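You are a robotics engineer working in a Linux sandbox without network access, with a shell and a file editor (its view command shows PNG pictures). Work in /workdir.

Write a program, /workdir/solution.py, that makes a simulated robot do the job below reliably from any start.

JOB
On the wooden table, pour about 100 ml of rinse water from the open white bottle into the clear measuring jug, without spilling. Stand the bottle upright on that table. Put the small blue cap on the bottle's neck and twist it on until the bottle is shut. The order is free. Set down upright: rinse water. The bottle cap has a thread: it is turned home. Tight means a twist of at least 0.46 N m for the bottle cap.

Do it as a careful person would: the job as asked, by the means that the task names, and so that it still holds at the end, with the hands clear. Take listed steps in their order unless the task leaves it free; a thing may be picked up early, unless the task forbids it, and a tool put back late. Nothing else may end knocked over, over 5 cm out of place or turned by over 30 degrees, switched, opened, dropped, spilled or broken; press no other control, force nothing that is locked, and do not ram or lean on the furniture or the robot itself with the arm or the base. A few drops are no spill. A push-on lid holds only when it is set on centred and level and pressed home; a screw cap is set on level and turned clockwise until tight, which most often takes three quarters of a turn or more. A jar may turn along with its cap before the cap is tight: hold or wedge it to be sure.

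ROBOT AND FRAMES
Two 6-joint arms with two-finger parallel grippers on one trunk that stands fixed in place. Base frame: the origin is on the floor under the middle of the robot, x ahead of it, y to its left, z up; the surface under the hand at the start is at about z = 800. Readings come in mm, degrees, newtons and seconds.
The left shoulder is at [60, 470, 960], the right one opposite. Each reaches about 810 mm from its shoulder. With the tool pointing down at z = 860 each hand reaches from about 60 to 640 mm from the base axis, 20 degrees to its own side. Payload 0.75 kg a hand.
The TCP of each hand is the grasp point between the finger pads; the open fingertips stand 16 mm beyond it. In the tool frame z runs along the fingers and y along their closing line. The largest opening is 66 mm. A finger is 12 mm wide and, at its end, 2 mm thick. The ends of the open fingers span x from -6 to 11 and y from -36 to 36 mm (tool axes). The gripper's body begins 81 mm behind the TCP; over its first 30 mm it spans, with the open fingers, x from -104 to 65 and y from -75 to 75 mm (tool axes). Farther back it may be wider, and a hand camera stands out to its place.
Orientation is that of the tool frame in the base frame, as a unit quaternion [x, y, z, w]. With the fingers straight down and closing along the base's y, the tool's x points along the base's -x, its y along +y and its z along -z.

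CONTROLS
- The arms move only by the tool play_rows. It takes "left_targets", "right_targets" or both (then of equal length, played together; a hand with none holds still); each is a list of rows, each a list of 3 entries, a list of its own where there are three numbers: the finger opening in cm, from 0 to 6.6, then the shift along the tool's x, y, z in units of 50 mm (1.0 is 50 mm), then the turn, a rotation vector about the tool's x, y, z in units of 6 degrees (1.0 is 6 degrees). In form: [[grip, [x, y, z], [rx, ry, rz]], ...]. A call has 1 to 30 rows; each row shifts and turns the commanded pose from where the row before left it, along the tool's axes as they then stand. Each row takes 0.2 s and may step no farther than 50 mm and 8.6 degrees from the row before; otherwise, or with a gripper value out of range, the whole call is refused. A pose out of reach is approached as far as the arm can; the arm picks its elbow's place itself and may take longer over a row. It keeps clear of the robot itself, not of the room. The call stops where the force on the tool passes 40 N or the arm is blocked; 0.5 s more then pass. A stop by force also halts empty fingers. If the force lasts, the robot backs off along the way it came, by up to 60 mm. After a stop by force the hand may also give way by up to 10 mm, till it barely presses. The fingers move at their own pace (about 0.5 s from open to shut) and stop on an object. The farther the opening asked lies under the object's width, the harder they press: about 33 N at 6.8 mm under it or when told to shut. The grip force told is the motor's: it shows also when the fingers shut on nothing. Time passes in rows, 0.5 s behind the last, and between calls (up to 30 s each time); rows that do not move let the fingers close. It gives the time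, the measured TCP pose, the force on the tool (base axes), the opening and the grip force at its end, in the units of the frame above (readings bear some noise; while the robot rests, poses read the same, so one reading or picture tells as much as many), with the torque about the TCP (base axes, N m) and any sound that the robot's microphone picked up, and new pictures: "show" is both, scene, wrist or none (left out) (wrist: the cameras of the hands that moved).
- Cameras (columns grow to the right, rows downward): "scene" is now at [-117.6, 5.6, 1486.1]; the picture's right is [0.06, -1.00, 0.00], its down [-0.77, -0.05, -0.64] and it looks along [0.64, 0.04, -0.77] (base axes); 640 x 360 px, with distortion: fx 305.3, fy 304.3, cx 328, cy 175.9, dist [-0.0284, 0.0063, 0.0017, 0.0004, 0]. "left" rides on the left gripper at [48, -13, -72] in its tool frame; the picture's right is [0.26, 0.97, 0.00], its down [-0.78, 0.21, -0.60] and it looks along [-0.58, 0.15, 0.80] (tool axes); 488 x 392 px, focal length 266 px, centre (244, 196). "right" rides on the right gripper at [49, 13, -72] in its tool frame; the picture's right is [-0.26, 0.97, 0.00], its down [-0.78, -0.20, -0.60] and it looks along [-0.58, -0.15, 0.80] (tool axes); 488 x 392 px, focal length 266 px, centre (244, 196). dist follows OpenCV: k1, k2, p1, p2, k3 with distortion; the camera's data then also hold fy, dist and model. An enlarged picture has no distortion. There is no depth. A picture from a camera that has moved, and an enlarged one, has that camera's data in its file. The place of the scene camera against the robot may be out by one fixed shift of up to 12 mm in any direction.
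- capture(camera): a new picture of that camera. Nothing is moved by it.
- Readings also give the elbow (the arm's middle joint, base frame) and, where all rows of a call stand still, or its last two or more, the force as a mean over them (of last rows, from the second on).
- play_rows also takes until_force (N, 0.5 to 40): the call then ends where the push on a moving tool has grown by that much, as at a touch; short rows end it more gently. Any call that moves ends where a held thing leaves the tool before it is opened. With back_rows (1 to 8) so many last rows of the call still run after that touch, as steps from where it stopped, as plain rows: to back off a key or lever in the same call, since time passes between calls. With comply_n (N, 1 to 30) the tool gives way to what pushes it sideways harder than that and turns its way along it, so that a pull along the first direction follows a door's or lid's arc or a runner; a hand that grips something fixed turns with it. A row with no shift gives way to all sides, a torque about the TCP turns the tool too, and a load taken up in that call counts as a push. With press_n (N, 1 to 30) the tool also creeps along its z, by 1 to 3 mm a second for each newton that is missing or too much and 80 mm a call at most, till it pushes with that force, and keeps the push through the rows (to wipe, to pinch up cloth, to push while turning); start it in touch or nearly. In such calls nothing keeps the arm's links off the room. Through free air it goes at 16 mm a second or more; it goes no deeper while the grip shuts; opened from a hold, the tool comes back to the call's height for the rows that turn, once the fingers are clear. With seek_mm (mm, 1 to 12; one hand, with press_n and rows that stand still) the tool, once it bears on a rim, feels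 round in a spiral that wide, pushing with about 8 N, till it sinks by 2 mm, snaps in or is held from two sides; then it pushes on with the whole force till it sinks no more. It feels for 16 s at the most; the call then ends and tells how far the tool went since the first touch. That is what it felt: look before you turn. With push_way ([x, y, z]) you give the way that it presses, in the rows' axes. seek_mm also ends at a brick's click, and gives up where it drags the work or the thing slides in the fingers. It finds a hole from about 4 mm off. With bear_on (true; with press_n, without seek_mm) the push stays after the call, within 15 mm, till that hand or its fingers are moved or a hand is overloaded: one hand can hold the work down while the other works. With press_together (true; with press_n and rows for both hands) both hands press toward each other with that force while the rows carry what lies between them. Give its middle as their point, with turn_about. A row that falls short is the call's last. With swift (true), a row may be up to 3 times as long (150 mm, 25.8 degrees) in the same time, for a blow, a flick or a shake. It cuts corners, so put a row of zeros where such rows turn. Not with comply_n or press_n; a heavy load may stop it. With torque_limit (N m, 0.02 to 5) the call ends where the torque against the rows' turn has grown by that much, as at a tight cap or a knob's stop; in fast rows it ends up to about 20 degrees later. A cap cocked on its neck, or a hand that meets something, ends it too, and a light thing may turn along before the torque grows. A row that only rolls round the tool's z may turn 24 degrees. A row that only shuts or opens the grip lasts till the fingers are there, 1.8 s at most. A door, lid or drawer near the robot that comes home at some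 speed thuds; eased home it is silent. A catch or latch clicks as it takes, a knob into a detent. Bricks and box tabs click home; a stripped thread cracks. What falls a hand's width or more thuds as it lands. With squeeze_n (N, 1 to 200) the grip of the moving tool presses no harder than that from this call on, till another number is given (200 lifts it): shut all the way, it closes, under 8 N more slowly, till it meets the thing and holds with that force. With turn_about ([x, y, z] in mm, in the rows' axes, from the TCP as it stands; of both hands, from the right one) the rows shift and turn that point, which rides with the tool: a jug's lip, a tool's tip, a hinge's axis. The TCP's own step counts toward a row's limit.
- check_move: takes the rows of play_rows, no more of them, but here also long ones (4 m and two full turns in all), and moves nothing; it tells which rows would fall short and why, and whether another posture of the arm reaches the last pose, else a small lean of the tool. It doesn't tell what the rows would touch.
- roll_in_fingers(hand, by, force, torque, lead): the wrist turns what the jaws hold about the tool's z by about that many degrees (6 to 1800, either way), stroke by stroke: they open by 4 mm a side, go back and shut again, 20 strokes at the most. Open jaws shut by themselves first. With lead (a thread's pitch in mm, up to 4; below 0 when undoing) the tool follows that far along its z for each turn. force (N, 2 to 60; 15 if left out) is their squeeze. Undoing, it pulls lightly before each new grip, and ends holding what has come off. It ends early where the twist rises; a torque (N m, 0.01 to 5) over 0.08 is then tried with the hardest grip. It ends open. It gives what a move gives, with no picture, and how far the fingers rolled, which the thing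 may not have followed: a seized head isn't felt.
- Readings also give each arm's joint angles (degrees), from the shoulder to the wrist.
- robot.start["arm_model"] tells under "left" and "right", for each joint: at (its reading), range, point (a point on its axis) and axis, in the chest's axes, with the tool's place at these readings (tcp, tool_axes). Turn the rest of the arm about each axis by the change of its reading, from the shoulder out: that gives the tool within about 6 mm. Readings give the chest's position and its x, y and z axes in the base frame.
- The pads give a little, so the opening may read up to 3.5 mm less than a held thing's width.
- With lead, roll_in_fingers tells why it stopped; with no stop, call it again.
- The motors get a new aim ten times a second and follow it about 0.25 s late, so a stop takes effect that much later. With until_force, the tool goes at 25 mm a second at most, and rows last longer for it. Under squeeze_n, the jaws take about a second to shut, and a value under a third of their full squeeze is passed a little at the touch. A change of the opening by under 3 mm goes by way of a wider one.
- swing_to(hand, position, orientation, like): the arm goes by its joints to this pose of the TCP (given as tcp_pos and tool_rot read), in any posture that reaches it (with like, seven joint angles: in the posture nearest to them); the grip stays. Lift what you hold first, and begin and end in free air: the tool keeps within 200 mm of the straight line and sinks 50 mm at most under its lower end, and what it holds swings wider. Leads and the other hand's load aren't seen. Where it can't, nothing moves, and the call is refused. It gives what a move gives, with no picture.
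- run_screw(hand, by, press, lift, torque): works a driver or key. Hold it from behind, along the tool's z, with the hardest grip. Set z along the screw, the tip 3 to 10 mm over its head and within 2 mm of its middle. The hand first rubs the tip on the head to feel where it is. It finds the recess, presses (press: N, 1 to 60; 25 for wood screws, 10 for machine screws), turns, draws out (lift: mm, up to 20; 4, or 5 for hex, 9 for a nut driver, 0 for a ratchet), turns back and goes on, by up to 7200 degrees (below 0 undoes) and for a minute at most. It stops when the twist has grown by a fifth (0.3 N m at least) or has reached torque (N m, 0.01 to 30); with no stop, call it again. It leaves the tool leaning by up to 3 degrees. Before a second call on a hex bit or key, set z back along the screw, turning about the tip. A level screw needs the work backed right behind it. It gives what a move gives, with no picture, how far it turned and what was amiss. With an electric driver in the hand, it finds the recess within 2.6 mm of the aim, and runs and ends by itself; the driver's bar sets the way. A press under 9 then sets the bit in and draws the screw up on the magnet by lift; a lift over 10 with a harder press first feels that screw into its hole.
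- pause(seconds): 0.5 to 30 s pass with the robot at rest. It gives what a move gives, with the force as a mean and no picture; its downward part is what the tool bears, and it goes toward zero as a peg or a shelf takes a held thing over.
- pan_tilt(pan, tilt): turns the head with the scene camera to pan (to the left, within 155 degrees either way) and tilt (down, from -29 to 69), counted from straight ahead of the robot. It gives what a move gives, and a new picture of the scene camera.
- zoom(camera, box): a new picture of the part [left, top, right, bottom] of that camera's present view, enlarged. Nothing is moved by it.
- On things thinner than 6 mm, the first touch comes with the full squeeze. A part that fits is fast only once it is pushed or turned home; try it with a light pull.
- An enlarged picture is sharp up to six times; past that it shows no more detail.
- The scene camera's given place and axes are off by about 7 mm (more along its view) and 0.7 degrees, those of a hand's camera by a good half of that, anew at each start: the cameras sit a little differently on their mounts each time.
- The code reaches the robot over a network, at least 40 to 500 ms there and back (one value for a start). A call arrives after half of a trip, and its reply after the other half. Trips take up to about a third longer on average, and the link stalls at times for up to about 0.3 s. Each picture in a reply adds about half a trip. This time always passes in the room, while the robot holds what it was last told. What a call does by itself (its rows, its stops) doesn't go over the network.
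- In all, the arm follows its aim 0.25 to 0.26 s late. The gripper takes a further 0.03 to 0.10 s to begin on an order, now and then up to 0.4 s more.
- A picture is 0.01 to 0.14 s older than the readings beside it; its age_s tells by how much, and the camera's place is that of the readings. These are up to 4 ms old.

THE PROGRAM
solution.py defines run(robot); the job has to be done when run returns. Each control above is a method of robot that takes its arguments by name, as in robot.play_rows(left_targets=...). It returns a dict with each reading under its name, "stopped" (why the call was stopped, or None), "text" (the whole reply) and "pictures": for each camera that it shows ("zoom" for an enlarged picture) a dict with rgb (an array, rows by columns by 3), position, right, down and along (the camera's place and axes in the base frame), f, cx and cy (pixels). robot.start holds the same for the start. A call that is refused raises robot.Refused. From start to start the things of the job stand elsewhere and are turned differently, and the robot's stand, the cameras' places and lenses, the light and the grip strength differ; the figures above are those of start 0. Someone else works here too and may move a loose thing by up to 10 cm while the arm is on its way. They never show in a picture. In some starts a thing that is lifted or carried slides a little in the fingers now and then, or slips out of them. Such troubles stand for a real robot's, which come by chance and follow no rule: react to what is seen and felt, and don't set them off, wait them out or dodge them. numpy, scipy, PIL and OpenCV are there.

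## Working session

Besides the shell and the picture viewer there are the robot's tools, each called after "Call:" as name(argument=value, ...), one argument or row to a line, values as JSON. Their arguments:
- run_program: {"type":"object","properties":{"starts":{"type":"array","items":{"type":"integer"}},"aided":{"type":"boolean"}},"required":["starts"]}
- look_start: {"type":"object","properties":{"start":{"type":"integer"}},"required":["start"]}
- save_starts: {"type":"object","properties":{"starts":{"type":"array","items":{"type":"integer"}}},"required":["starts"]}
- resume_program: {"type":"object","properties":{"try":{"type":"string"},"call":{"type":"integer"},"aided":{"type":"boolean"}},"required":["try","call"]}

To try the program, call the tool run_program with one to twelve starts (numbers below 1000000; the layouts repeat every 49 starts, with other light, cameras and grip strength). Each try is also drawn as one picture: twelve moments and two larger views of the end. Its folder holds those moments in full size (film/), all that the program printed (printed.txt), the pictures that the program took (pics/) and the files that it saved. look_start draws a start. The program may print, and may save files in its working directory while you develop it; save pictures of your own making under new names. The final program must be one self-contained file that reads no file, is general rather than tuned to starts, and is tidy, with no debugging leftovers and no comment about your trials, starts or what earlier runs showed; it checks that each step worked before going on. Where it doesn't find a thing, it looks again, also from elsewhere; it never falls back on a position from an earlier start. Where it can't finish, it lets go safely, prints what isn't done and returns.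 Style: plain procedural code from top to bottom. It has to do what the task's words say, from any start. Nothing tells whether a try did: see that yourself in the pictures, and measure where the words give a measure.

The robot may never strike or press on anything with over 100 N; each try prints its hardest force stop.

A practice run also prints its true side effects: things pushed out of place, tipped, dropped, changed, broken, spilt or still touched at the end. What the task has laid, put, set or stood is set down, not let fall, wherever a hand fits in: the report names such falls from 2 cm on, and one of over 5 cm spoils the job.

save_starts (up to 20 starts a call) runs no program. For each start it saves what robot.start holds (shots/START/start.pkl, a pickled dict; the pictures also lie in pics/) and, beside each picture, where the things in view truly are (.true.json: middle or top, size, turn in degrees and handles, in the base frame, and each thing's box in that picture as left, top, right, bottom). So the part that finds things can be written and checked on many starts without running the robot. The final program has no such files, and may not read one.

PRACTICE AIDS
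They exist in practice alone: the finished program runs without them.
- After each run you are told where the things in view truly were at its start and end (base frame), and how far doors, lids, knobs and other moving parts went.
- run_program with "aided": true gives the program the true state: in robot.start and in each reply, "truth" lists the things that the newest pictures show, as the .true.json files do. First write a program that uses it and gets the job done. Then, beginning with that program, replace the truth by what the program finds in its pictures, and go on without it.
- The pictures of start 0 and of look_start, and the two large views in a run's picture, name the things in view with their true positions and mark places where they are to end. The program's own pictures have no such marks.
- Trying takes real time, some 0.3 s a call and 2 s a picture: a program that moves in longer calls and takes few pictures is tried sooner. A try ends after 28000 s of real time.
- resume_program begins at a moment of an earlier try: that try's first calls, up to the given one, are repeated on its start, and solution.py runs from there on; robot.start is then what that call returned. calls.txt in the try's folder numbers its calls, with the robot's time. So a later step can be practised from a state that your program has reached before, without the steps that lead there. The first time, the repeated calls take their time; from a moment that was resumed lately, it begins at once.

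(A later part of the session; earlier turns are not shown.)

View /workdir/dev/m0.png

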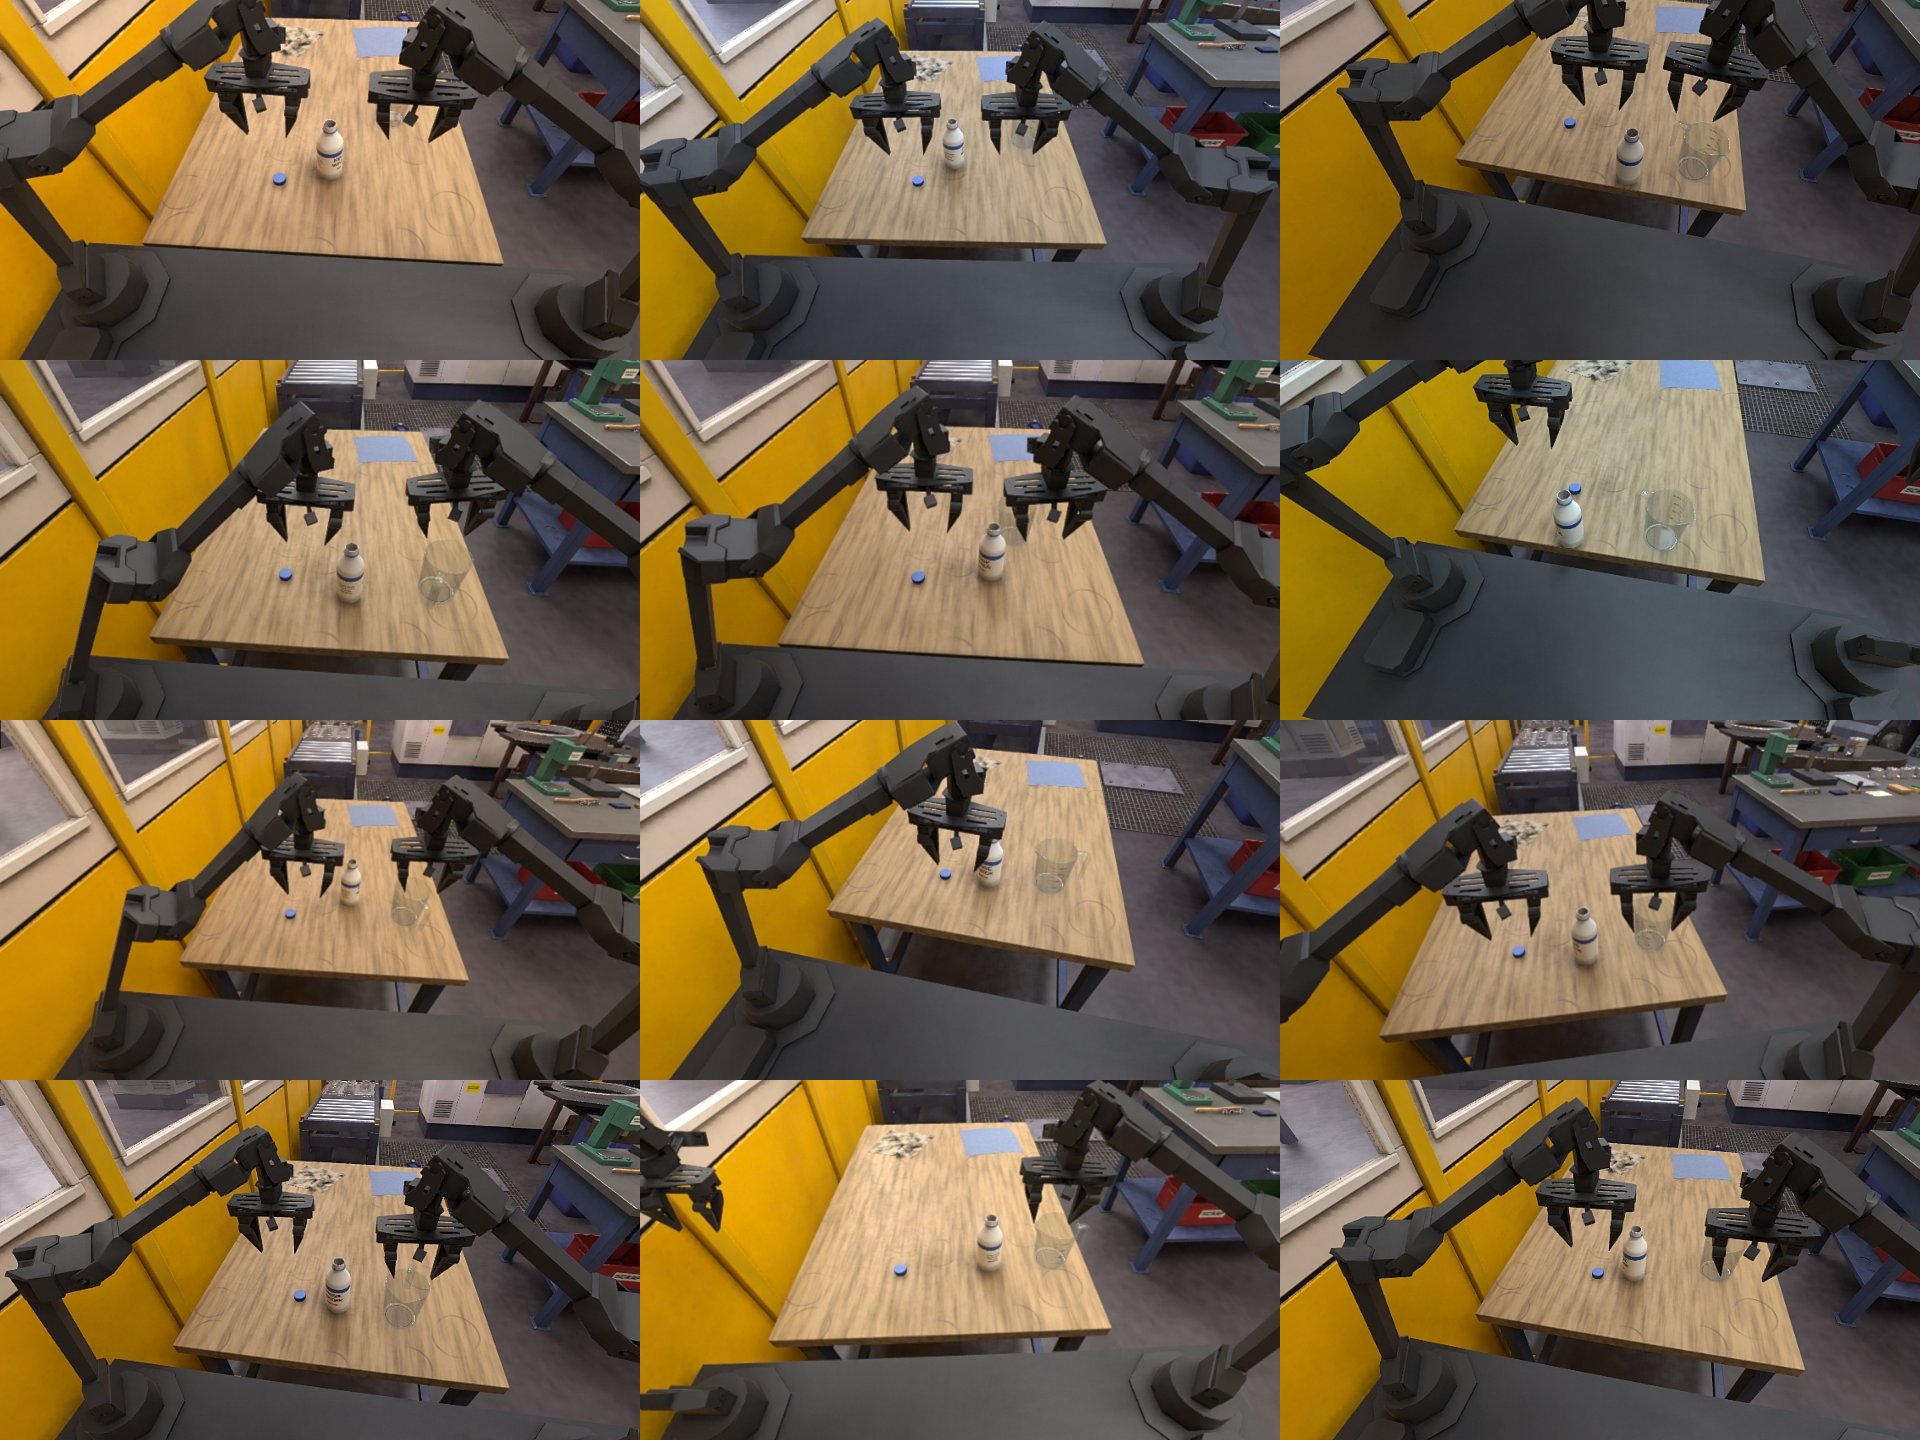

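```bash
cd /workdir; cat > solution.py <<'E'
import numpy as np, cv2, pickle
def run(robot):
    print(robot.start.keys())
    print(robot.start.get('truth'))
    r=robot.zoom(camera='scene', box=[280,110,380,190])
    print(r['text']); print({k:v for k,v in r['pictures']['zoom'].items() if k!='rgb'}, r['pictures']['zoom']['rgb'].shape)
    r=robot.zoom(camera='left', box=[90,130,200,250])
    print({k:v for k,v in r['pictures']['zoom'].items() if k!='rgb'}, r['pictures']['zoom']['rgb'].shape)
    r=robot.zoom(camera='left', box=[215,125,275,180])
    r=robot.zoom(camera='right', box=[230,200,350,305])
    r=robot.check_move(left_targets=[[6.6,[0,8,0],[0,0,0]]])
    print(r)
    r=robot.play_rows(left_targets=[[6.6,[0,0.8,0],[0,0,0]]]*6,right_targets=[[6.6,[0,-0.8,0],[0,0,0]]]*6, show='both')
    print(r['text']); print(r.keys())
    r=robot.zoom(camera='scene', box=[360,65,440,140])
    r=robot.zoom(camera='scene', box=[300,115,360,185])
    print([m for m in dir(robot) if not m.startswith('_')])
E
```

```text
(no output)
```

Call:
run_program(
  starts=[0],
  aided=true,
)

```text
start 0: the program ran to its end; ended at 4 s after 8 calls; force stops 0; side effects: none; picture: runs/004_start0/film.png
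truly, at the start (base frame, mm): rinse water bottle middle [464.0, 37.0, 894.0], turned -25.0 degrees; measuring jug middle [719.0, -169.0, 872.0], turned -81.0 degrees; ring stand top [850.0, 50.0, 800.0], turned -90.0 degrees; bottle cap middle [420.0, 180.0, 808.0], turned -90.0 degrees
truly, at the end (base frame, mm): rinse water bottle middle [464.0, 37.0, 894.0], turned -25.0 degrees; measuring jug middle [719.0, -169.0, 872.0], turned -81.0 degrees; ring stand top [850.0, 50.0, 800.0], turned -90.0 degrees; bottle cap middle [420.0, 180.0, 808.0], turned -90.0 degrees
ght': array([ 0.063, -0.998,  0.   ]), 'down': array([-0.7686, -0.0485, -0.6379]), 'along': array([ 0.6367,  0.0402, -0.7701]), 'f': 1360.2, 'cx': 311.0, 'cy': 295.4, 'age_s': 0.05} (358, 640, 3)
{'position': array([ 211.9,  115.4, 1224.6]), 'right': array([-0.2551,  0.9669,  0.0094]), 'down': array([0.78  , 0.2001, 0.593 ]), 'along': array([ 0.5714,  0.1585, -0.8052]), 'f': 868.4, 'cx': 567.4, 'cy': 215.6, 'age_s': 0.039} (392, 488, 3)
{'stopped': None, 'text': 'every row is in reach', 'every row is in reach': '', 'truth': [{'name': 'rinse water bottle', 'centre': [464.0, 37.0, 894.0], 'size': [72.0, 72.0, 188.0], 'yaw': -25.0, 'tilt': 0, 'foot_top_z': [800.0, 988.0]}, {'name': 'measuring jug', 'centre': [719.0, -169.0, 872.0], 'size': [173.0, 120.0, 145.0], 'yaw': -81.0, 'tilt': 0, 'foot_top_z': [800.0, 945.0], 'handles': [[731.0, -249.0, 880.0]]}, {'name': 'ring stand', 'top': [850.0, 50.0, 800.0], 'size': [840.0, 1240.0], 'yaw': -90.0}, {'name': 'bottle cap', 'centre': [420.0, 180.0, 808.0], 'size': [38.0, 38.0, 16.0], 'yaw': -90.0, 'tilt': 0, 'foot_top_z': [800.0, 816.0]}], 'pictures': {}}
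clock: 3.0
left_tcp_pos: [262.9, 367.1, 1152.1]
left_tool_rot: [0.001, 1.0, 0.0, -0.004]
left_contact_force: [10.7, -5.3, 8.1]
left_ft_torque: [-0.11, -0.38, 0.06]
left_opening: 65.8
left_grasp_force: 0.1
left_joint angles: [26.7, -21.8, 0.0, 94.1, 0.3, 108.2, 26.6]
left_elbow: [11.6, 493.6, 1261.2]
right_tcp_pos: [268.8, -356.7, 1150.8]
right_tool_rot: [-0.002, 1.0, 0.001, -0.007]
right_contact_force: [9.7, 5.7, 8.1]
right_ft_torque: [0.16, -0.31, -0.05]
right_opening: 66.1
right_grasp_force: 0.1
right_joint angles: [28.1, -20.0, 0.0, 92.9, 0.6, 107.9, 28.0]
right_elbow: [19.3, -489.8, 1262.3]
left joints allow a turn about the tool's z of: [200.0, -140.0]
right joints allow a turn about the tool's z of: [140.0, -200.0]
chest position: [-0.1, -0.0, 959.9]
chest axes: [[1.0, 0.0, 0.0], [0.0, 1.0, 0.0], [0.0, 0.0, 1.0]]
head pan, tilt: [3.6, 50.4]
dict_keys(['stopped', 'text', 'clock', 'left_tcp_pos', 'left_tool_rot', 'left_contact_force', 'left_ft_torque', 'left_opening', 'left_grasp_force', 'left_joint angles', 'left_elbow', 'right_tcp_pos', 'right_tool_rot', 'right_contact_force', 'right_ft_torque', 'right_opening', 'right_grasp_force', 'right_joint angles', 'right_elbow', "left joints allow a turn about the tool's z of", "right joints allow a turn about the tool's z of", 'chest position', 'chest axes', 'head pan, tilt', 'truth', 'pictures'])
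['Refused', 'start']
```

```bash
cd /workdir; ls -R runs/004_start0; cat runs/004_start0/calls.txt; head -c 1500 runs/004_start0/printed.txt; cat > dev/mont.py <<'E'
import sys
from PIL import Image
def mont(files,out,cols=3,scale=1.0):
    ims=[Image.open(f).convert('RGB') for f in files]
    ims=[i.resize((int(i.width*scale),int(i.height*scale))) if scale!=1 else i for i in ims]
    w=max(i.width for i in ims);h=max(i.height for i in ims)
    rows=(len(ims)+cols-1)//cols
    W=Image.new('RGB',(w*cols,h*rows))
    for k,i in enumerate(ims): W.paste(i,((k%cols)*w,(k//cols)*h))
    W.save(out)
if __name__=='__main__':
    mont(sys.argv[3:],'/workdir/dev/m.png',int(sys.argv[1]),float(sys.argv[2]))
E
python3 dev/mont.py 3 1 runs/004_start0/pics/*zoom*.png
```

```text
runs/004_start0:
calls.txt
film
film.png
pics
printed.txt
solution.py

runs/004_start0/film:
00_0s.png
01_0s.png
02_0s.png
03_3s.png
04_3s.png
05_3s.png
06_3s.png
07_3s.png
08_3s.png
09_4s.png
10_4s.png
11_4s.png

runs/004_start0/pics:
000_left.json
000_left.png
000_right.json
000_right.png
000_scene.json
000_scene.png
001_zoom.json
001_zoom.png
002_zoom.json
002_zoom.png
003_zoom.json
003_zoom.png
004_zoom.json
004_zoom.png
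006_left.json
006_left.png
006_right.json
006_right.png
006_scene.json
006_scene.png
007_zoom.json
007_zoom.png
008_zoom.json
008_zoom.png
1 0.2 s zoom
2 0.4 s zoom
3 0.6 s zoom
4 0.8 s zoom
5 1.1 s check_move
6 3.0 s play_rows
7 3.3 s zoom
8 3.5 s zoom
dict_keys(['stopped', 'text', 'clock', 'left_tcp_pos', 'left_tool_rot', 'left_contact_force', 'left_ft_torque', 'left_opening', 'left_grasp_force', 'left_joint angles', 'left_elbow', 'right_tcp_pos', 'right_tool_rot', 'right_contact_force', 'right_ft_torque', 'right_opening', 'right_grasp_force', 'right_joint angles', 'right_elbow', 'chest position', 'chest axes', 'head pan, tilt', 'truth', 'pictures', 'arm_model'])
[{'name': 'rinse water bottle', 'centre': [464.0, 37.0, 894.0], 'size': [72.0, 72.0, 188.0], 'yaw': -25.0, 'tilt': 0, 'foot_top_z': [800.0, 988.0]}, {'name': 'measuring jug', 'centre': [719.0, -169.0, 872.0], 'size': [173.0, 120.0, 145.0], 'yaw': -81.0, 'tilt': 0, 'foot_top_z': [800.0, 945.0], 'handles': [[731.0, -249.0, 880.0]]}, {'name': 'ring stand', 'top': [850.0, 50.0, 800.0], 'size': [840.0, 1240.0], 'yaw': -90.0}, {'name': 'bottle cap', 'centre': [420.0, 180.0, 808.0], 'size': [38.0, 38.0, 16.0], 'yaw': -90.0, 'tilt': 0, 'foot_top_z': [800.0, 816.0]}]
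4.46 times; it has an f, cx and cy of its own
{'position': array([-117.6,    5.6, 1486.1]), 'right': array([ 0.063, -0.998,  0.   ]), 'down': array([-0.7686, -0.0485, -0.6379]), 'along': array([ 0.6367,  0.0402, -0.7701]), 'f': 1360.2, 'cx': 311.0, 'cy': 295.4, 'age_s': 0.05} (358, 640, 3)
{'position': array([ 211.9,  115.4, 1224.6]), 'right': array([-0.2551,  0.9669,  0.0094]), 'down': array([0.78  , 0.2001, 0.593 ]), 'along': array([ 0.5714,  0.1585, -0.8052]), 'f': 868.4, 'cx': 567.4, 'cy': 215.6, 'age_s': 
```

View /workdir/dev/m.png

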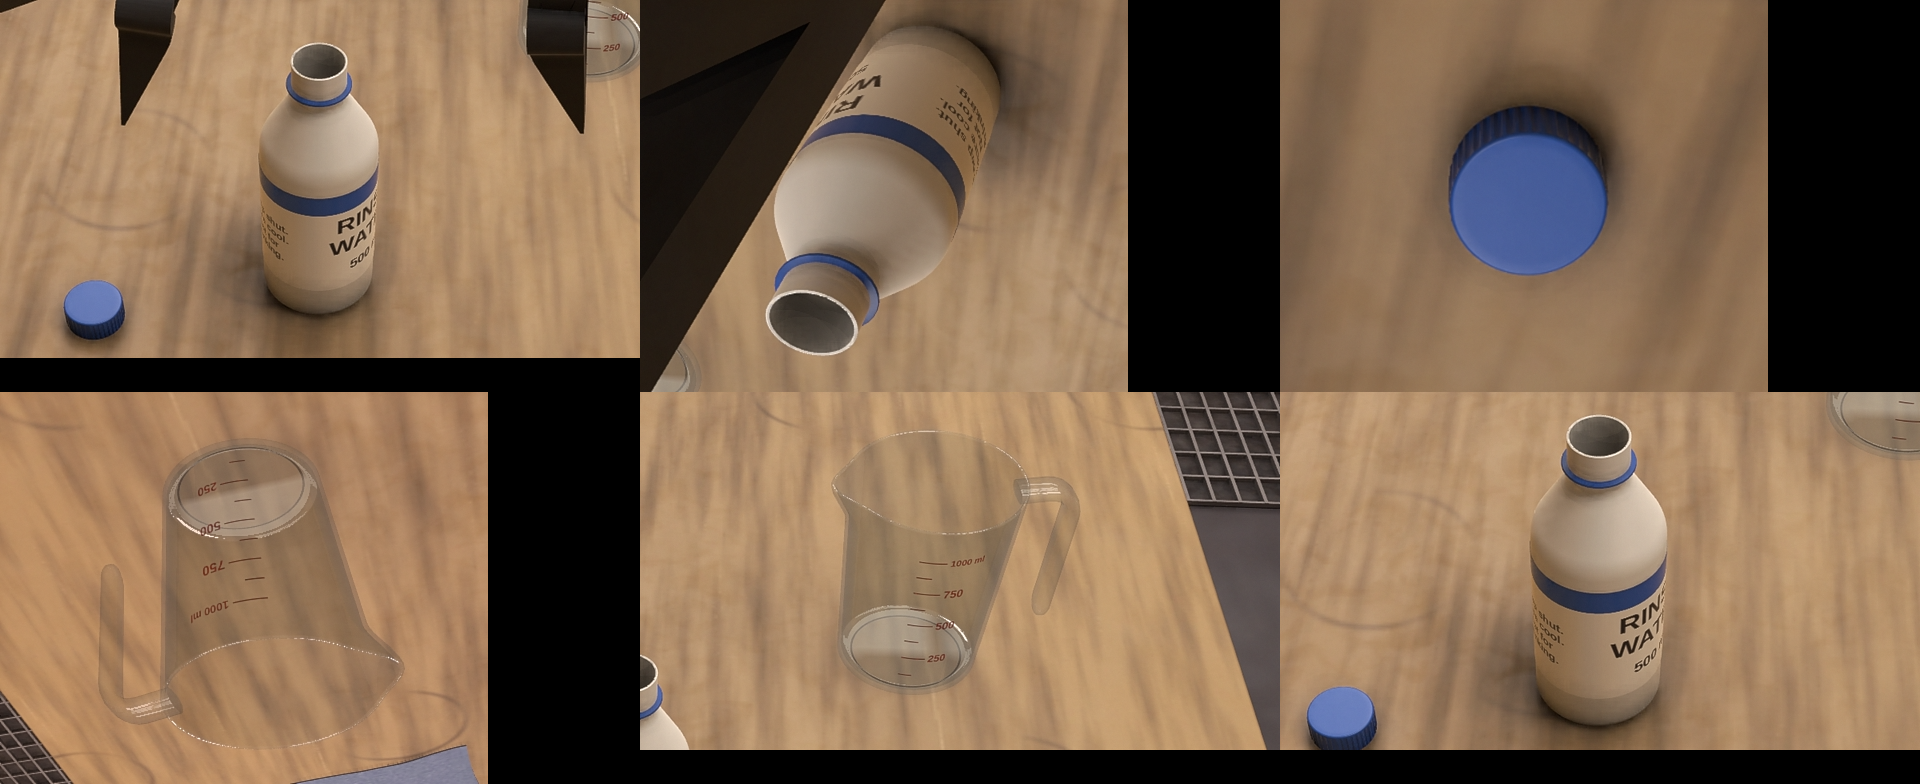

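```bash
cd /workdir; cat > dev/chk.py <<'E'
import json,pickle,numpy as np
def proj(p,P):
    d=np.array(P)-p['position']; x,y,z=d@p['right'],d@p['down'],d@p['along']
    x/=z;y/=z
    if 'dist' in p:
        k1,k2,p1,p2,k3=p['dist']; r2=x*x+y*y; g=1+k1*r2+k2*r2*r2
        x,y=x*g+2*p1*x*y+p2*(r2+2*x*x),y*g+p1*(r2+2*y*y)+2*p2*x*y
    return np.array([p['f']*x+p['cx'],p.get('fy',p['f'])*y+p['cy']])
for s in range(24):
    d=pickle.load(open(f'shots/{s}/start.pkl','rb'))
    out=f"{s:2d} L{np.round(d['left_tcp_pos'])} R{np.round(d['right_tcp_pos'])} op {d['left_opening']} {d['right_opening']} f {d['pictures']['scene']['f']:.0f} {d['pictures']['left']['f']:.0f} {d['pictures']['right']['f']:.0f} cam {np.round(d['pictures']['scene']['position'])}"
    for c in ['scene','left']:
        for t in json.load(open(f'shots/{s}/pics/000_{c}.true.json'))['things']:
            if t['name']=='bottle cap':
                b=t['box']; e=np.array([b[0]+b[2],b[1]+b[3]])/2-proj(d['pictures'][c],t['centre'])
                out+=f' {c} {np.round(e,1)}'
    print(out)
d=pickle.load(open(f'shots/0/start.pkl','rb'))
for s in range(5):
  d=pickle.load(open(f'shots/{s}/start.pkl','rb'))
  for h in ['left','right']:
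    m=d['arm_model'][h]; P=np.array(m['point'])
    print(h,P[1],np.round([np.linalg.norm(P[3]-P[1]),np.linalg.norm(P[5]-P[3]),np.linalg.norm(m['tcp']-P[5])],1), np.round(np.array(m['tool_axes'])@(m['tcp']-P[5]),1),np.round(np.array(m['tool_axes']).T@(m['tcp']-P[5]),1), d['chest position'], np.round(np.degrees(np.arcsin((P[3]-P[1])[2]/np.linalg.norm(P[3]-P[1]))),1), np.round(np.degrees(np.arcsin((P[5]-P[3])[2]/np.linalg.norm(P[5]-P[3]))),1), m['at'])
E
python3 dev/chk.py
```

```text
 0 L[ 261.  129. 1152.] R[ 264. -120. 1152.] op 65.8 66.1 f 305 266 266 cam [-118.    6. 1486.] scene [ 0.6 -0.2] left [-1.6 -2.9]
 1 L[ 265.  120. 1152.] R[ 273.  -97. 1151.] op 66.4 66.2 f 267 266 266 cam [-115.    2. 1489.] scene [0.1 1.7] left [-2.9  9.7]
 2 L[ 268.  112. 1151.] R[ 280.  -77. 1151.] op 65.8 65.9 f 272 266 266 cam [-126.   16. 1478.]
 3 L[ 281.   73. 1151.] R[ 308. -174. 1152.] op 66.0 65.8 f 300 266 266 cam [-110.    6. 1498.] scene [3.9 4. ] left [-8.2 -8.3]
 4 L[ 276.   89. 1151.] R[ 269. -109. 1152.] op 66.0 66.1 f 294 266 266 cam [-110.    5. 1497.] scene [-0.6  0.1] left [-11.8   6.2]
 5 L[ 272.  227. 1153.] R[ 301. -470. 1158.] op 66.0 65.9 f 280 266 266 cam [-127.   16. 1477.] scene [-3.6 -0.2] left [-13.6   1.7]
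 6 L[ 282.   71. 1151.] R[ 309. -173. 1151.] op 65.9 66.1 f 255 266 266 cam [-110.    6. 1498.] scene [-0.6  1.4] left [-0.   3.2]
 7 L[ 268.  113. 1152.] R[ 301. -470. 1158.] op 66.0 66.1 f 296 266 266 cam [-117.   19. 1490.]
 8 L[ 271.  104. 1151.] R[ 255. -139. 1152.] op 66.0 65.8 f 291 266 266 cam [-107.  -12. 1504.] scene [-2.9  6.2] left [-1.3 -0.9]
 9 L[ 312.  170. 1151.] R[ 274.  -96. 1151.] op 66.2 66.0 f 281 266 266 cam [-108.   13. 1501.] scene [-0.4  0. ] left [1.9 6. ]
10 L[ 300.  469. 1157.] R[ 304. -184. 1152.] op 66.3 65.9 f 295 266 266 cam [-113.   -4. 1492.]
11 L[ 261.  127. 1175.] R[ 257. -135. 1152.] op 65.8 66.0 f 292 266 266 cam [-111.   19. 1498.]
12 L[ 279.   83. 1151.] R[ 269. -108. 1152.] op 65.7 66.2 f 240 266 266 cam [-118.   16. 1487.] scene [2.3 5.4] left [3.5 1.3]
13 L[ 268.  112. 1152.] R[ 299. -190. 1176.] op 66.2 65.8 f 229 266 266 cam [-122.   29. 1486.] scene [1.7 0.2] left [-9.9 -3.7]
14 L[ 259.  132. 1152.] R[ 264. -120. 1151.] op 65.9 65.9 f 291 266 266 cam [-110.   11. 1497.] scene [-1.   3.7] left [-5.7 -4.9]
15 L[ 280.  218. 1152.] R[ 300. -470. 1159.] op 66.0 66.1 f 292 266 266 cam [-128.   37. 1483.] scene [2.2 0.1] left [0.4 1.7]
16 L[ 272.  103. 1152.] R[ 259. -131. 1152.] op 66.1 66.0 f 234 266 266 cam [-112.   -6. 1495.] scene [-3.1 -3.3] left [ 3.5 -1.1]
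17 L[ 256.  138. 1152.] R[ 269. -109. 1151.] op 65.9 66.0 f 238 266 266 cam [-113.  -11. 1494.] scene [-2.8  4.2] left [-3.7 -3.6]
18 L[ 273.  100. 1151.] R[ 269. -109. 1152.] op 65.8 66.2 f 258 266 266 cam [-105.   15. 1509.]
19 L[ 276.   93. 1150.] R[ 298. -192. 1151.] op 65.9 66.2 f 286 266 266 cam [-110.    6. 1498.] scene [ 2.3 -2.4] left [9.2 2.5]
20 L[ 264.  120. 1151.] R[ 271. -104. 1151.] op 66.0 66.0 f 236 266 266 cam [-126.   11. 1477.]
21 L[ 260.  129. 1151.] R[ 269. -106. 1151.] op 66.1 66.1 f 246 266 266 cam [-124.   19. 1480.] scene [ 1.2 -1.6] left [ -6.9 -10. ]
22 L[ 309.  175. 1152.] R[ 274.  -94. 1151.] op 66.0 65.9 f 266 266 266 cam [-126.   24. 1480.] scene [1.4 2.2] left [ 6.2 11.8]
23 L[ 260.  130. 1152.] R[ 281.  -72. 1151.] op 66.1 65.9 f 251 266 266 cam [-120.   20. 1485.] scene [2. 2.] left [-12.7   0.6]
left [ 60. 470.   0.] [305.9 300.  199.7] [1.000e-01 1.000e-01 1.997e+02] [2.300e+00 1.000e-01 1.997e+02] [-0.1, -0.0, 959.9] 67.3 21.4 [59.5, 11.51, 0.0, 57.03, 0.1, 112.03, 59.43]
right [  60. -470.    0.] [305.9 300.  199.7] [ 1.000e-01 -0.000e+00  1.997e+02] [  3.5  -0.  199.7] [-0.1, -0.0, 959.9] 64.8 22.5 [59.68, 14.01, 0.0, 53.51, 0.28, 113.09, 59.59]
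left [ 60. 470.   0.] [305.9 300.  199.7] [1.000e-01 0.000e+00 1.997e+02] [  2.5   0.  199.7] [0.0, 0.1, 959.8] 64.7 22.5 [59.65, 14.07, 0.0, 53.42, 0.07, 113.17, 59.56]
right [  60. -470.    0.] [305.9 300.  199.7] [ 1.000e-01 -0.000e+00  1.997e+02] [  2.1  -0.  199.7] [0.0, 0.1, 959.8] 58.0 26.0 [60.2, 20.81, 0.0, 43.19, 0.01, 116.66, 60.14]
left [ 60. 470.   0.] [305.8 300.1 199.7] [0.000e+00 1.000e-01 1.997e+02] [2.200e+00 1.000e-01 1.997e+02] [-0.1, -0.0, 960.3] 62.5 23.5 [59.8, 16.27, 0.0, 50.21, 0.03, 114.18, 59.72]
right [  60. -470.    0.] [305.9 299.9 199.7] [ 1.000e-01 -0.000e+00  1.997e+02] [  2.7  -0.  199.7] [-0.1, -0.0, 960.3] 49.7 31.6 [60.75, 29.09, 0.0, 29.29, 0.04, 122.43, 60.69]
left [ 60. 470.   0.] [305.9 300.  199.7] [ 1.000e-01 -1.000e-01  1.997e+02] [ 2.100e+00 -1.000e-01  1.997e+02] [-0.0, -0.1, 960.1] 47.8 33.3 [60.88, 31.0, 0.0, 25.74, -0.01, 123.95, 60.77]
right [  60. -470.    0.] [305.8 300.  199.7] [  0.    0.  199.7] [  3.    0.  199.7] [-0.0, -0.1, 960.1] 69.5 20.6 [49.96, 9.3, 0.0, 60.14, 0.12, 111.15, 49.83]
left [ 60. 470.   0.] [305.9 300.  199.7] [1.000e-01 0.000e+00 1.997e+02] [  2.5   0.  199.7] [-0.1, -0.0, 960.0] 55.0 27.9 [60.35, 23.76, 0.0, 38.35, 0.05, 118.63, 60.28]
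right [  60. -470.    0.] [305.8 300.  199.7] [1.000e-01 0.000e+00 1.997e+02] [  2.5   0.  199.7] [-0.1, -0.0, 960.0] 61.7 24.0 [59.92, 17.11, 0.0, 48.87, 0.06, 114.69, 59.77]
```

```bash
cd /workdir; cat > dev/lib0.py <<'E'
import numpy as np, cv2, pickle
from scipy.spatial.transform import Rotation as Rot
SIDE={'left':-1.0,'right':1.0}
SHOULDER={'left':np.array([60.,470,960]),'right':np.array([60.,-470,960])}
LIM=np.array([[-175,175],[-104,70],[2,178],[-175,175],[-105,126],[-175,175]],float)
def rot(axis,deg):
    a=np.array(axis,float); return Rot.from_rotvec(a/np.linalg.norm(a)*np.radians(deg)).as_matrix()
X,Y,Z=np.eye(3)
def fk(hand,q):
    s=SIDE[hand]
    R=rot(Z,s*q[0])@rot(Y,q[1]); e=SHOULDER[hand]+R@[60,0,300]
    R=R@rot(Y,q[2]); w=e+R@[0,0,300]
    R=R@rot(Z,s*q[3])@rot(Y,q[4])@rot(Z,s*q[5])
    return w+R@[0,0,199.7],R,e,w
def ik(hand,p,R):
    s=SIDE[hand]; w=p-R[:,2]*199.7-SHOULDER[hand]
    d=np.linalg.norm(w); a=np.hypot(60,300); b=300
    if d>a+b-1: return []
    yaw=np.arctan2(w[1],w[0]); el=np.arcsin(w[2]/d)
    up=el+np.arccos((a*a+d*d-b*b)/(2*a*d)); fo=el-np.arccos((b*b+d*d-a*a)/(2*b*d))
    q2=90-np.degrees(up)-np.degrees(np.arctan2(60,300)); q4=90-np.degrees(fo)-q2
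    M=(rot(Z,np.degrees(yaw))@rot(Y,q2+q4)).T@R
    out=[]
    for sg in (1,-1):
        q6=sg*np.degrees(np.arccos(np.clip(M[2,2],-1,1)))
        q5=np.degrees(np.arctan2(sg*M[1,2],sg*M[0,2])); q7=np.degrees(np.arctan2(sg*M[2,1],-sg*M[2,0]))
        q=np.array([s*np.degrees(yaw),q2,q4,s*q5,q6,s*q7])
        if np.all(q>=LIM[:,0]) and np.all(q<=LIM[:,1]): out.append(q)
    return out
def q7(q): return [float(x) for x in (q[0],q[1],0,q[2],q[3],q[4],q[5])]
def joints(r,h): q=r[h+'_joint angles']; return np.array(q[:2]+q[3:],float)
def pose(r,h): return np.array(r[h+'_tcp_pos'],float),Rot.from_quat(r[h+'_tool_rot']).as_matrix()
def side_R(yaw,pitch=0,roll=0):
    # tool z along heading yaw, pitched down; tool x up at roll 0
    return rot(Z,yaw)@rot(Y,90+pitch)@rot(Z,180+roll)
def down_R(yaw): return rot(Z,yaw)@rot(Y,180)
def rows_to(p0,R0,p1,R1,grip,mm=30,deg=6):
    rv=Rot.from_matrix(R0.T@R1).as_rotvec(); n=int(max(1,np.ceil(np.linalg.norm(p1-p0)/mm),np.ceil(np.degrees(np.linalg.norm(rv))/deg)))
    rows=[];R=R0; dR=Rot.from_rotvec(rv/n).as_matrix()
    for i in range(n):
        rows.append([grip,(R.T@(p1-p0)/n/50).tolist(),(np.degrees(rv)/n/6).tolist()]); R=R@dR
    return rows
def show(r,h,tag=''):
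    p,R=pose(r,h); print(tag,h,'t',r['clock'],'p',p,'z',R[:,2].round(3),'x',R[:,0].round(3),'q',joints(r,h),'F',r[h+'_contact_force'],'T',r[h+'_ft_torque'],'op',r[h+'_opening'],r[h+'_grasp_force'],r['stopped'])
def swing(robot,h,p,R,like=None):
    sol=ik(h,np.array(p,float),R); print('ik',[s.round(0) for s in sol])
    if like is not None: sol.sort(key=lambda q:np.abs(q-like).sum())
    else: sol.sort(key=lambda q:abs(q[3]))
    return robot.swing_to(hand=h,position=[float(x) for x in p],orientation=Rot.from_matrix(R).as_quat().tolist(),like=q7(sol[0]))
E
cat > dev/e1.py <<'E'
def run(robot):
    r=robot.start
    for h in SIDE:
        p,R,e,w=fk(h,joints(r,h)); print(p,pose(r,h)[0],R.round(3),ik(h,*pose(r,h)))
    B=np.array([464.,37,800])
    # left aside
    r=robot.play_rows(left_targets=[[6.6,[0,0.8,0],[0,0,0]]]*5); show(r,'left')
    for i in range(3):
        r=robot.play_rows(left_targets=[[6.6,[0,0,0],[0,0,0]]]*2); show(r,'left','still')
    for i in range(4):
        r=robot.play_rows(left_targets=[[6.6,[0,0,0.04],[0,0,0]]]*1); show(r,'left','2mm dn')
    for i in range(4):
        r=robot.play_rows(left_targets=[[6.6,[0,0,-0.04],[0,0,0]]]*1); show(r,'left','2mm up')
    yaw=70; d=rot(Z,yaw)@X
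    R=side_R(yaw)
    p=B+[0,0,175]-d*130
    r=swing(robot,'right',p+[0,0,120],R); print(r['text']); show(r,'right','swing'); print('want',p+[0,0,120])
    r=robot.play_rows(right_targets=rows_to(p+[0,0,120],R,p,R,6.6),show='both'); show(r,'right'); print('want',p)
    robot.zoom(camera='right',box=[100,30,400,330])
    R2=side_R(yaw,-30); p2=B+[0,0,130]-d*150
    r=robot.play_rows(right_targets=rows_to(p,R,p2,R2,6.6),show='both'); show(r,'right'); print('want',p2)
    robot.zoom(camera='right',box=[100,30,400,330])
    robot.zoom(camera='scene',box=[300,100,560,260])
E
cat dev/lib0.py dev/e1.py > solution.py; python3 -c "
exec(open('dev/lib0.py').read())
B=np.array([464.,37,800])
for yaw in [30,40,50,60,70,80,90]:
  d=rot(Z,yaw)@X
  print(yaw,[q.round() for q in ik('right',B+[0,0,175]-d*130,side_R(yaw))],[q.round() for q in ik('right',B+[0,0,175],side_R(yaw))],[q.round() for q in ik('right',B+[0,0,130]-d*150,side_R(yaw,-30))])
"
```

```text
30 [array([  71.,   24.,  118., -132.,   62.,  -27.]), array([ 71.,  24., 118.,  48., -62., 153.])] [array([  60.,   38.,   90., -136.,   47.,  -33.]), array([ 60.,  38.,  90.,  44., -47., 147.])] [array([  70.,   49.,  111., -145.,  104.,  -13.]), array([  70.,   49.,  111.,   35., -104.,  167.])]
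40 [array([  63.,   20.,  125., -153.,   58.,  -15.]), array([ 63.,  20., 125.,  27., -58., 165.])] [array([  56.,   36.,   94., -155.,   43.,  -19.]), array([ 56.,  36.,  94.,  25., -43., 161.])] [array([  62.,   47.,  118., -160.,  106.,   -6.])]
50 [] [] []
60 [array([ 43.,  20., 126., 159.,  57.,  11.]), array([  43.,   20.,  126.,  -21.,  -57., -169.])] [array([ 48.,  36.,  95., 161.,  42.,  14.]), array([  48.,   36.,   95.,  -19.,  -42., -166.])] [array([ 43.,  47., 119., 165., 107.,   4.])]
70 [array([ 34.,  23., 120., 138.,  61.,  24.]), array([  34.,   23.,  120.,  -42.,  -61., -156.])] [array([ 44.,  37.,  91., 142.,  46.,  29.]), array([  44.,   37.,   91.,  -38.,  -46., -151.])] [array([ 35.,  48., 114., 149., 105.,  11.]), array([  35.,   48.,  114.,  -31., -105., -169.])]
80 [array([ 28.,  27., 111., 120.,  66.,  35.]), array([  28.,   27.,  111.,  -60.,  -66., -145.])] [array([ 40.,  40.,  86., 125.,  52.,  42.]), array([  40.,   40.,   86.,  -55.,  -52., -138.])] [array([ 29.,  51., 104., 136., 103.,  20.]), array([  29.,   51.,  104.,  -44., -103., -160.])]
90 [array([ 24.,  34.,  98., 106.,  73.,  46.]), array([  24.,   34.,   98.,  -74.,  -73., -134.])] [array([ 37.,  44.,  77., 112.,  59.,  52.]), array([  37.,   44.,   77.,  -68.,  -59., -128.])] [array([ 24.,  55.,  92., 126., 103.,  31.]), array([  24.,   55.,   92.,  -54., -103., -149.])]
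```

```bash
cd /workdir; sed -i 's/R2=side_R(yaw,-30); p2=B+\[0,0,130\]-d\*150/R2=side_R(yaw,-22); p2=B+[0,0,150]-d*130/' dev/e1.py; cat dev/lib0.py dev/e1.py > solution.py
```

```text
(no output)
```

Call:
run_program(
  starts=[0],
  aided=true,
)

```text
start 0: the program ran to its end; ended at 20 s after 18 calls; force stops 0; side effects: none; picture: runs/005_start0/film.png
truly, at the start (base frame, mm): rinse water bottle middle [464.0, 37.0, 894.0], turned -25.0 degrees; measuring jug middle [719.0, -169.0, 872.0], turned -81.0 degrees; ring stand top [850.0, 50.0, 800.0], turned -90.0 degrees; bottle cap middle [420.0, 180.0, 808.0], turned -90.0 degrees
truly, at the end (base frame, mm): rinse water bottle middle [464.0, 37.0, 894.0], turned -25.0 degrees; measuring jug middle [719.0, -169.0, 872.0], turned -81.0 degrees; ring stand top [850.0, 50.0, 800.0], turned -90.0 degrees; bottle cap middle [420.0, 180.0, 808.0], turned -90.0 degrees
 [ 263.6  330.  1144.6] z [-0.016  0.006 -1.   ] x [-1.    -0.     0.016] q [ 34.4 -18.4  92.8   0.2 106.6  34.4] F [9.6, -7.6, 10.3] T [0.27, 0.23, 0.07] op 65.8 0.1 None
2mm up left t 9.2 p [ 263.7  329.8 1143.5] z [-0.016  0.006 -1.   ] x [-1.    -0.     0.016] q [ 34.4 -18.4  93.    0.2 106.5  34.4] F [5.1, -3.4, 0.7] T [-0.05, -0.15, 0.03] op 65.8 0.0 None
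2mm up left t 10.0 p [ 262.7  330.4 1144. ] z [-0.018  0.008 -1.   ] x [-1.    -0.     0.018] q [ 34.4 -18.5  93.    0.2 106.8  34.4] F [0.0, 1.1, -9.0] T [-0.15, -0.34, -0.01] op 65.8 0.0 None
2mm up left t 10.9 p [ 262.5  330.4 1146.7] z [-0.018  0.008 -1.   ] x [-1.    -0.     0.018] q [ 34.4 -18.5  92.4   0.2 107.2  34.4] F [-1.8, 1.6, -10.7] T [-0.1, -0.36, 0.04] op 65.8 0.1 None
2mm up left t 11.8 p [ 262.7  330.6 1148.9] z [-0.014  0.006 -1.   ] x [-1.    -0.     0.014] q [ 34.4 -18.5  92.    0.2 107.4  34.4] F [-3.5, 1.6, -11.2] T [-0.15, -0.31, 0.05] op 65.8 0.0 None
ik [array([ 34.,   7., 114., 126.,  46.,  44.]), array([  34.,    7.,  114.,  -54.,  -46., -136.])]
clock: 15.7
left_tcp_pos: [262.7, 330.3, 1149.8]
left_tool_rot: [0.0, 1.0, 0.002, -0.006]
left_contact_force: [-2.0, 1.6, -6.8]
left_ft_torque: [-0.11, -0.25, 0.01]
left_opening: 65.8
left_grasp_force: 0.1
left_joint angles: [34.4, -18.5, 0.0, 91.8, 0.3, 107.4, 34.4]
left_elbow: [31.0, 496.0, 1264.2]
right_tcp_pos: [422.6, -81.4, 1074.7]
right_tool_rot: [0.595, 0.406, 0.564, -0.403]
right_contact_force: [11.4, 10.1, -1.9]
right_ft_torque: [-0.26, 0.13, -0.28]
right_opening: 66.1
right_grasp_force: 0.0
right_joint angles: [34.4, 9.0, 0.0, 114.4, -54.2, -45.6, -136.1]
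right_elbow: [147.3, -411.2, 1246.6]
chest position: [-0.1, -0.0, 959.9]
chest axes: [[1.0, 0.0, 0.0], [0.0, 1.0, 0.0], [0.0, 0.0, 1.0]]
head pan, tilt: [3.6, 50.4]
swing right t 15.7 p [ 422.6  -81.4 1074.7] z [ 0.344  0.938 -0.038] x [0.034 0.029 0.999] q [  34.4    9.   114.4  -54.2  -45.6 -136.1] F [11.4, 10.1, -1.9] T [-0.26, 0.13, -0.28] op 66.1 0.0 None
want [ 419.53738137  -85.1600407  1095.        ]
 right t 17.1 p [417.6 -82.7 973.3] z [ 0.341  0.94  -0.01 ] x [0.004 0.01  1.   ] q [  34.6   22.5  120.2  -42.1  -59.9 -156.1] F [2.1, 2.0, 6.0] T [-0.28, 0.07, -0.03] op 66.1 0.0 None
want [419.53738137 -85.1600407  975.        ]
 right t 19.0 p [420.8 -89.  951.5] z [0.322 0.873 0.365] x [-0.122 -0.344  0.931] q [  34.9   39.9  115.9  -32.2  -91.1 -166.1] F [-8.2, -8.6, 13.0] T [-0.42, 0.21, 0.14] op 66.1 0.2 None
want [419.53738137 -85.1600407  950.        ]
```

```bash
cd /workdir; grep -E "left t" runs/005_start0/printed.txt | cut -c1-200 | head -8; ls runs/005_start0/pics/*.png; python3 dev/mont.py 3 1 runs/005_start0/pics/01[4-8]*.png
```

```text
 left t 1.6 p [ 262.3  327.7 1152.4] z [-0.008  0.004 -1.   ] x [-1.     0.002  0.008] q [ 34.9 -18.2  91.    0.2 107.8  34.8] F [10.2, -7.1, 8.1] T [-0.17, -0.37, 0.05] op 65.8 0.1 None
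still left t 2.7 p [ 262.8  329.4 1152.3] z [-0.01   0.004 -1.   ] x [-1.   -0.    0.01] q [ 34.6 -18.3  91.2   0.2 107.8  34.6] F [9.2, -7.1, 7.8] T [-0.13, -0.38, 0.07] op 65.8 0.0 None
still left t 3.8 p [ 262.6  329.5 1152.2] z [-0.01   0.004 -1.   ] x [-1.   -0.    0.01] q [ 34.6 -18.3  91.2   0.2 107.8  34.6] F [8.0, -7.3, 7.9] T [-0.11, -0.32, 0.07] op 65.8 0.1 None
still left t 4.8 p [ 262.5  329.7 1152.1] z [-0.012  0.004 -1.   ] x [-1.    -0.     0.012] q [ 34.6 -18.3  91.2   0.2 107.8  34.6] F [7.6, -6.9, 6.5] T [-0.09, -0.29, 0.07] op 65.8 0.0 None
2mm dn left t 5.7 p [ 262.4  330.2 1150.7] z [-0.014  0.006 -1.   ] x [-1.    -0.     0.014] q [ 34.5 -18.4  91.5   0.2 107.8  34.5] F [7.9, -7.9, 10.5] T [0.23, 0.2, 0.07] op 65.8 0.1 None
2mm dn left t 6.5 p [ 262.6  330.2 1148.8] z [-0.016  0.006 -1.   ] x [-1.    -0.     0.016] q [ 34.4 -18.4  91.9   0.2 107.5  34.5] F [8.9, -7.1, 10.8] T [0.28, 0.26, 0.02] op 65.8 0.0 None
2mm dn left t 7.5 p [ 263.   330.2 1148. ] z [-0.016  0.006 -1.   ] x [-1.    -0.     0.016] q [ 34.4 -18.4  92.1   0.2 107.2  34.4] F [9.2, -7.7, 10.2] T [0.29, 0.26, 0.04] op 65.8 0.0 None
2mm dn left t 8.3 p [ 263.6  330.  1144.6] z [-0.016  0.006 -1.   ] x [-1.    -0.     0.016] q [ 34.4 -18.4  92.8   0.2 106.6  34.4] F [9.6, -7.6, 10.3] T [0.27, 0.23, 0.07] op 65.8 0.1 None
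runs/005_start0/pics/000_left.png
runs/005_start0/pics/000_right.png
runs/005_start0/pics/000_scene.png
runs/005_start0/pics/016_right.png
runs/005_start0/pics/016_scene.png
runs/005_start0/pics/017_zoom.png
runs/005_start0/pics/018_right.png
runs/005_start0/pics/018_scene.png
runs/005_start0/pics/019_zoom.png
runs/005_start0/pics/020_zoom.png
```

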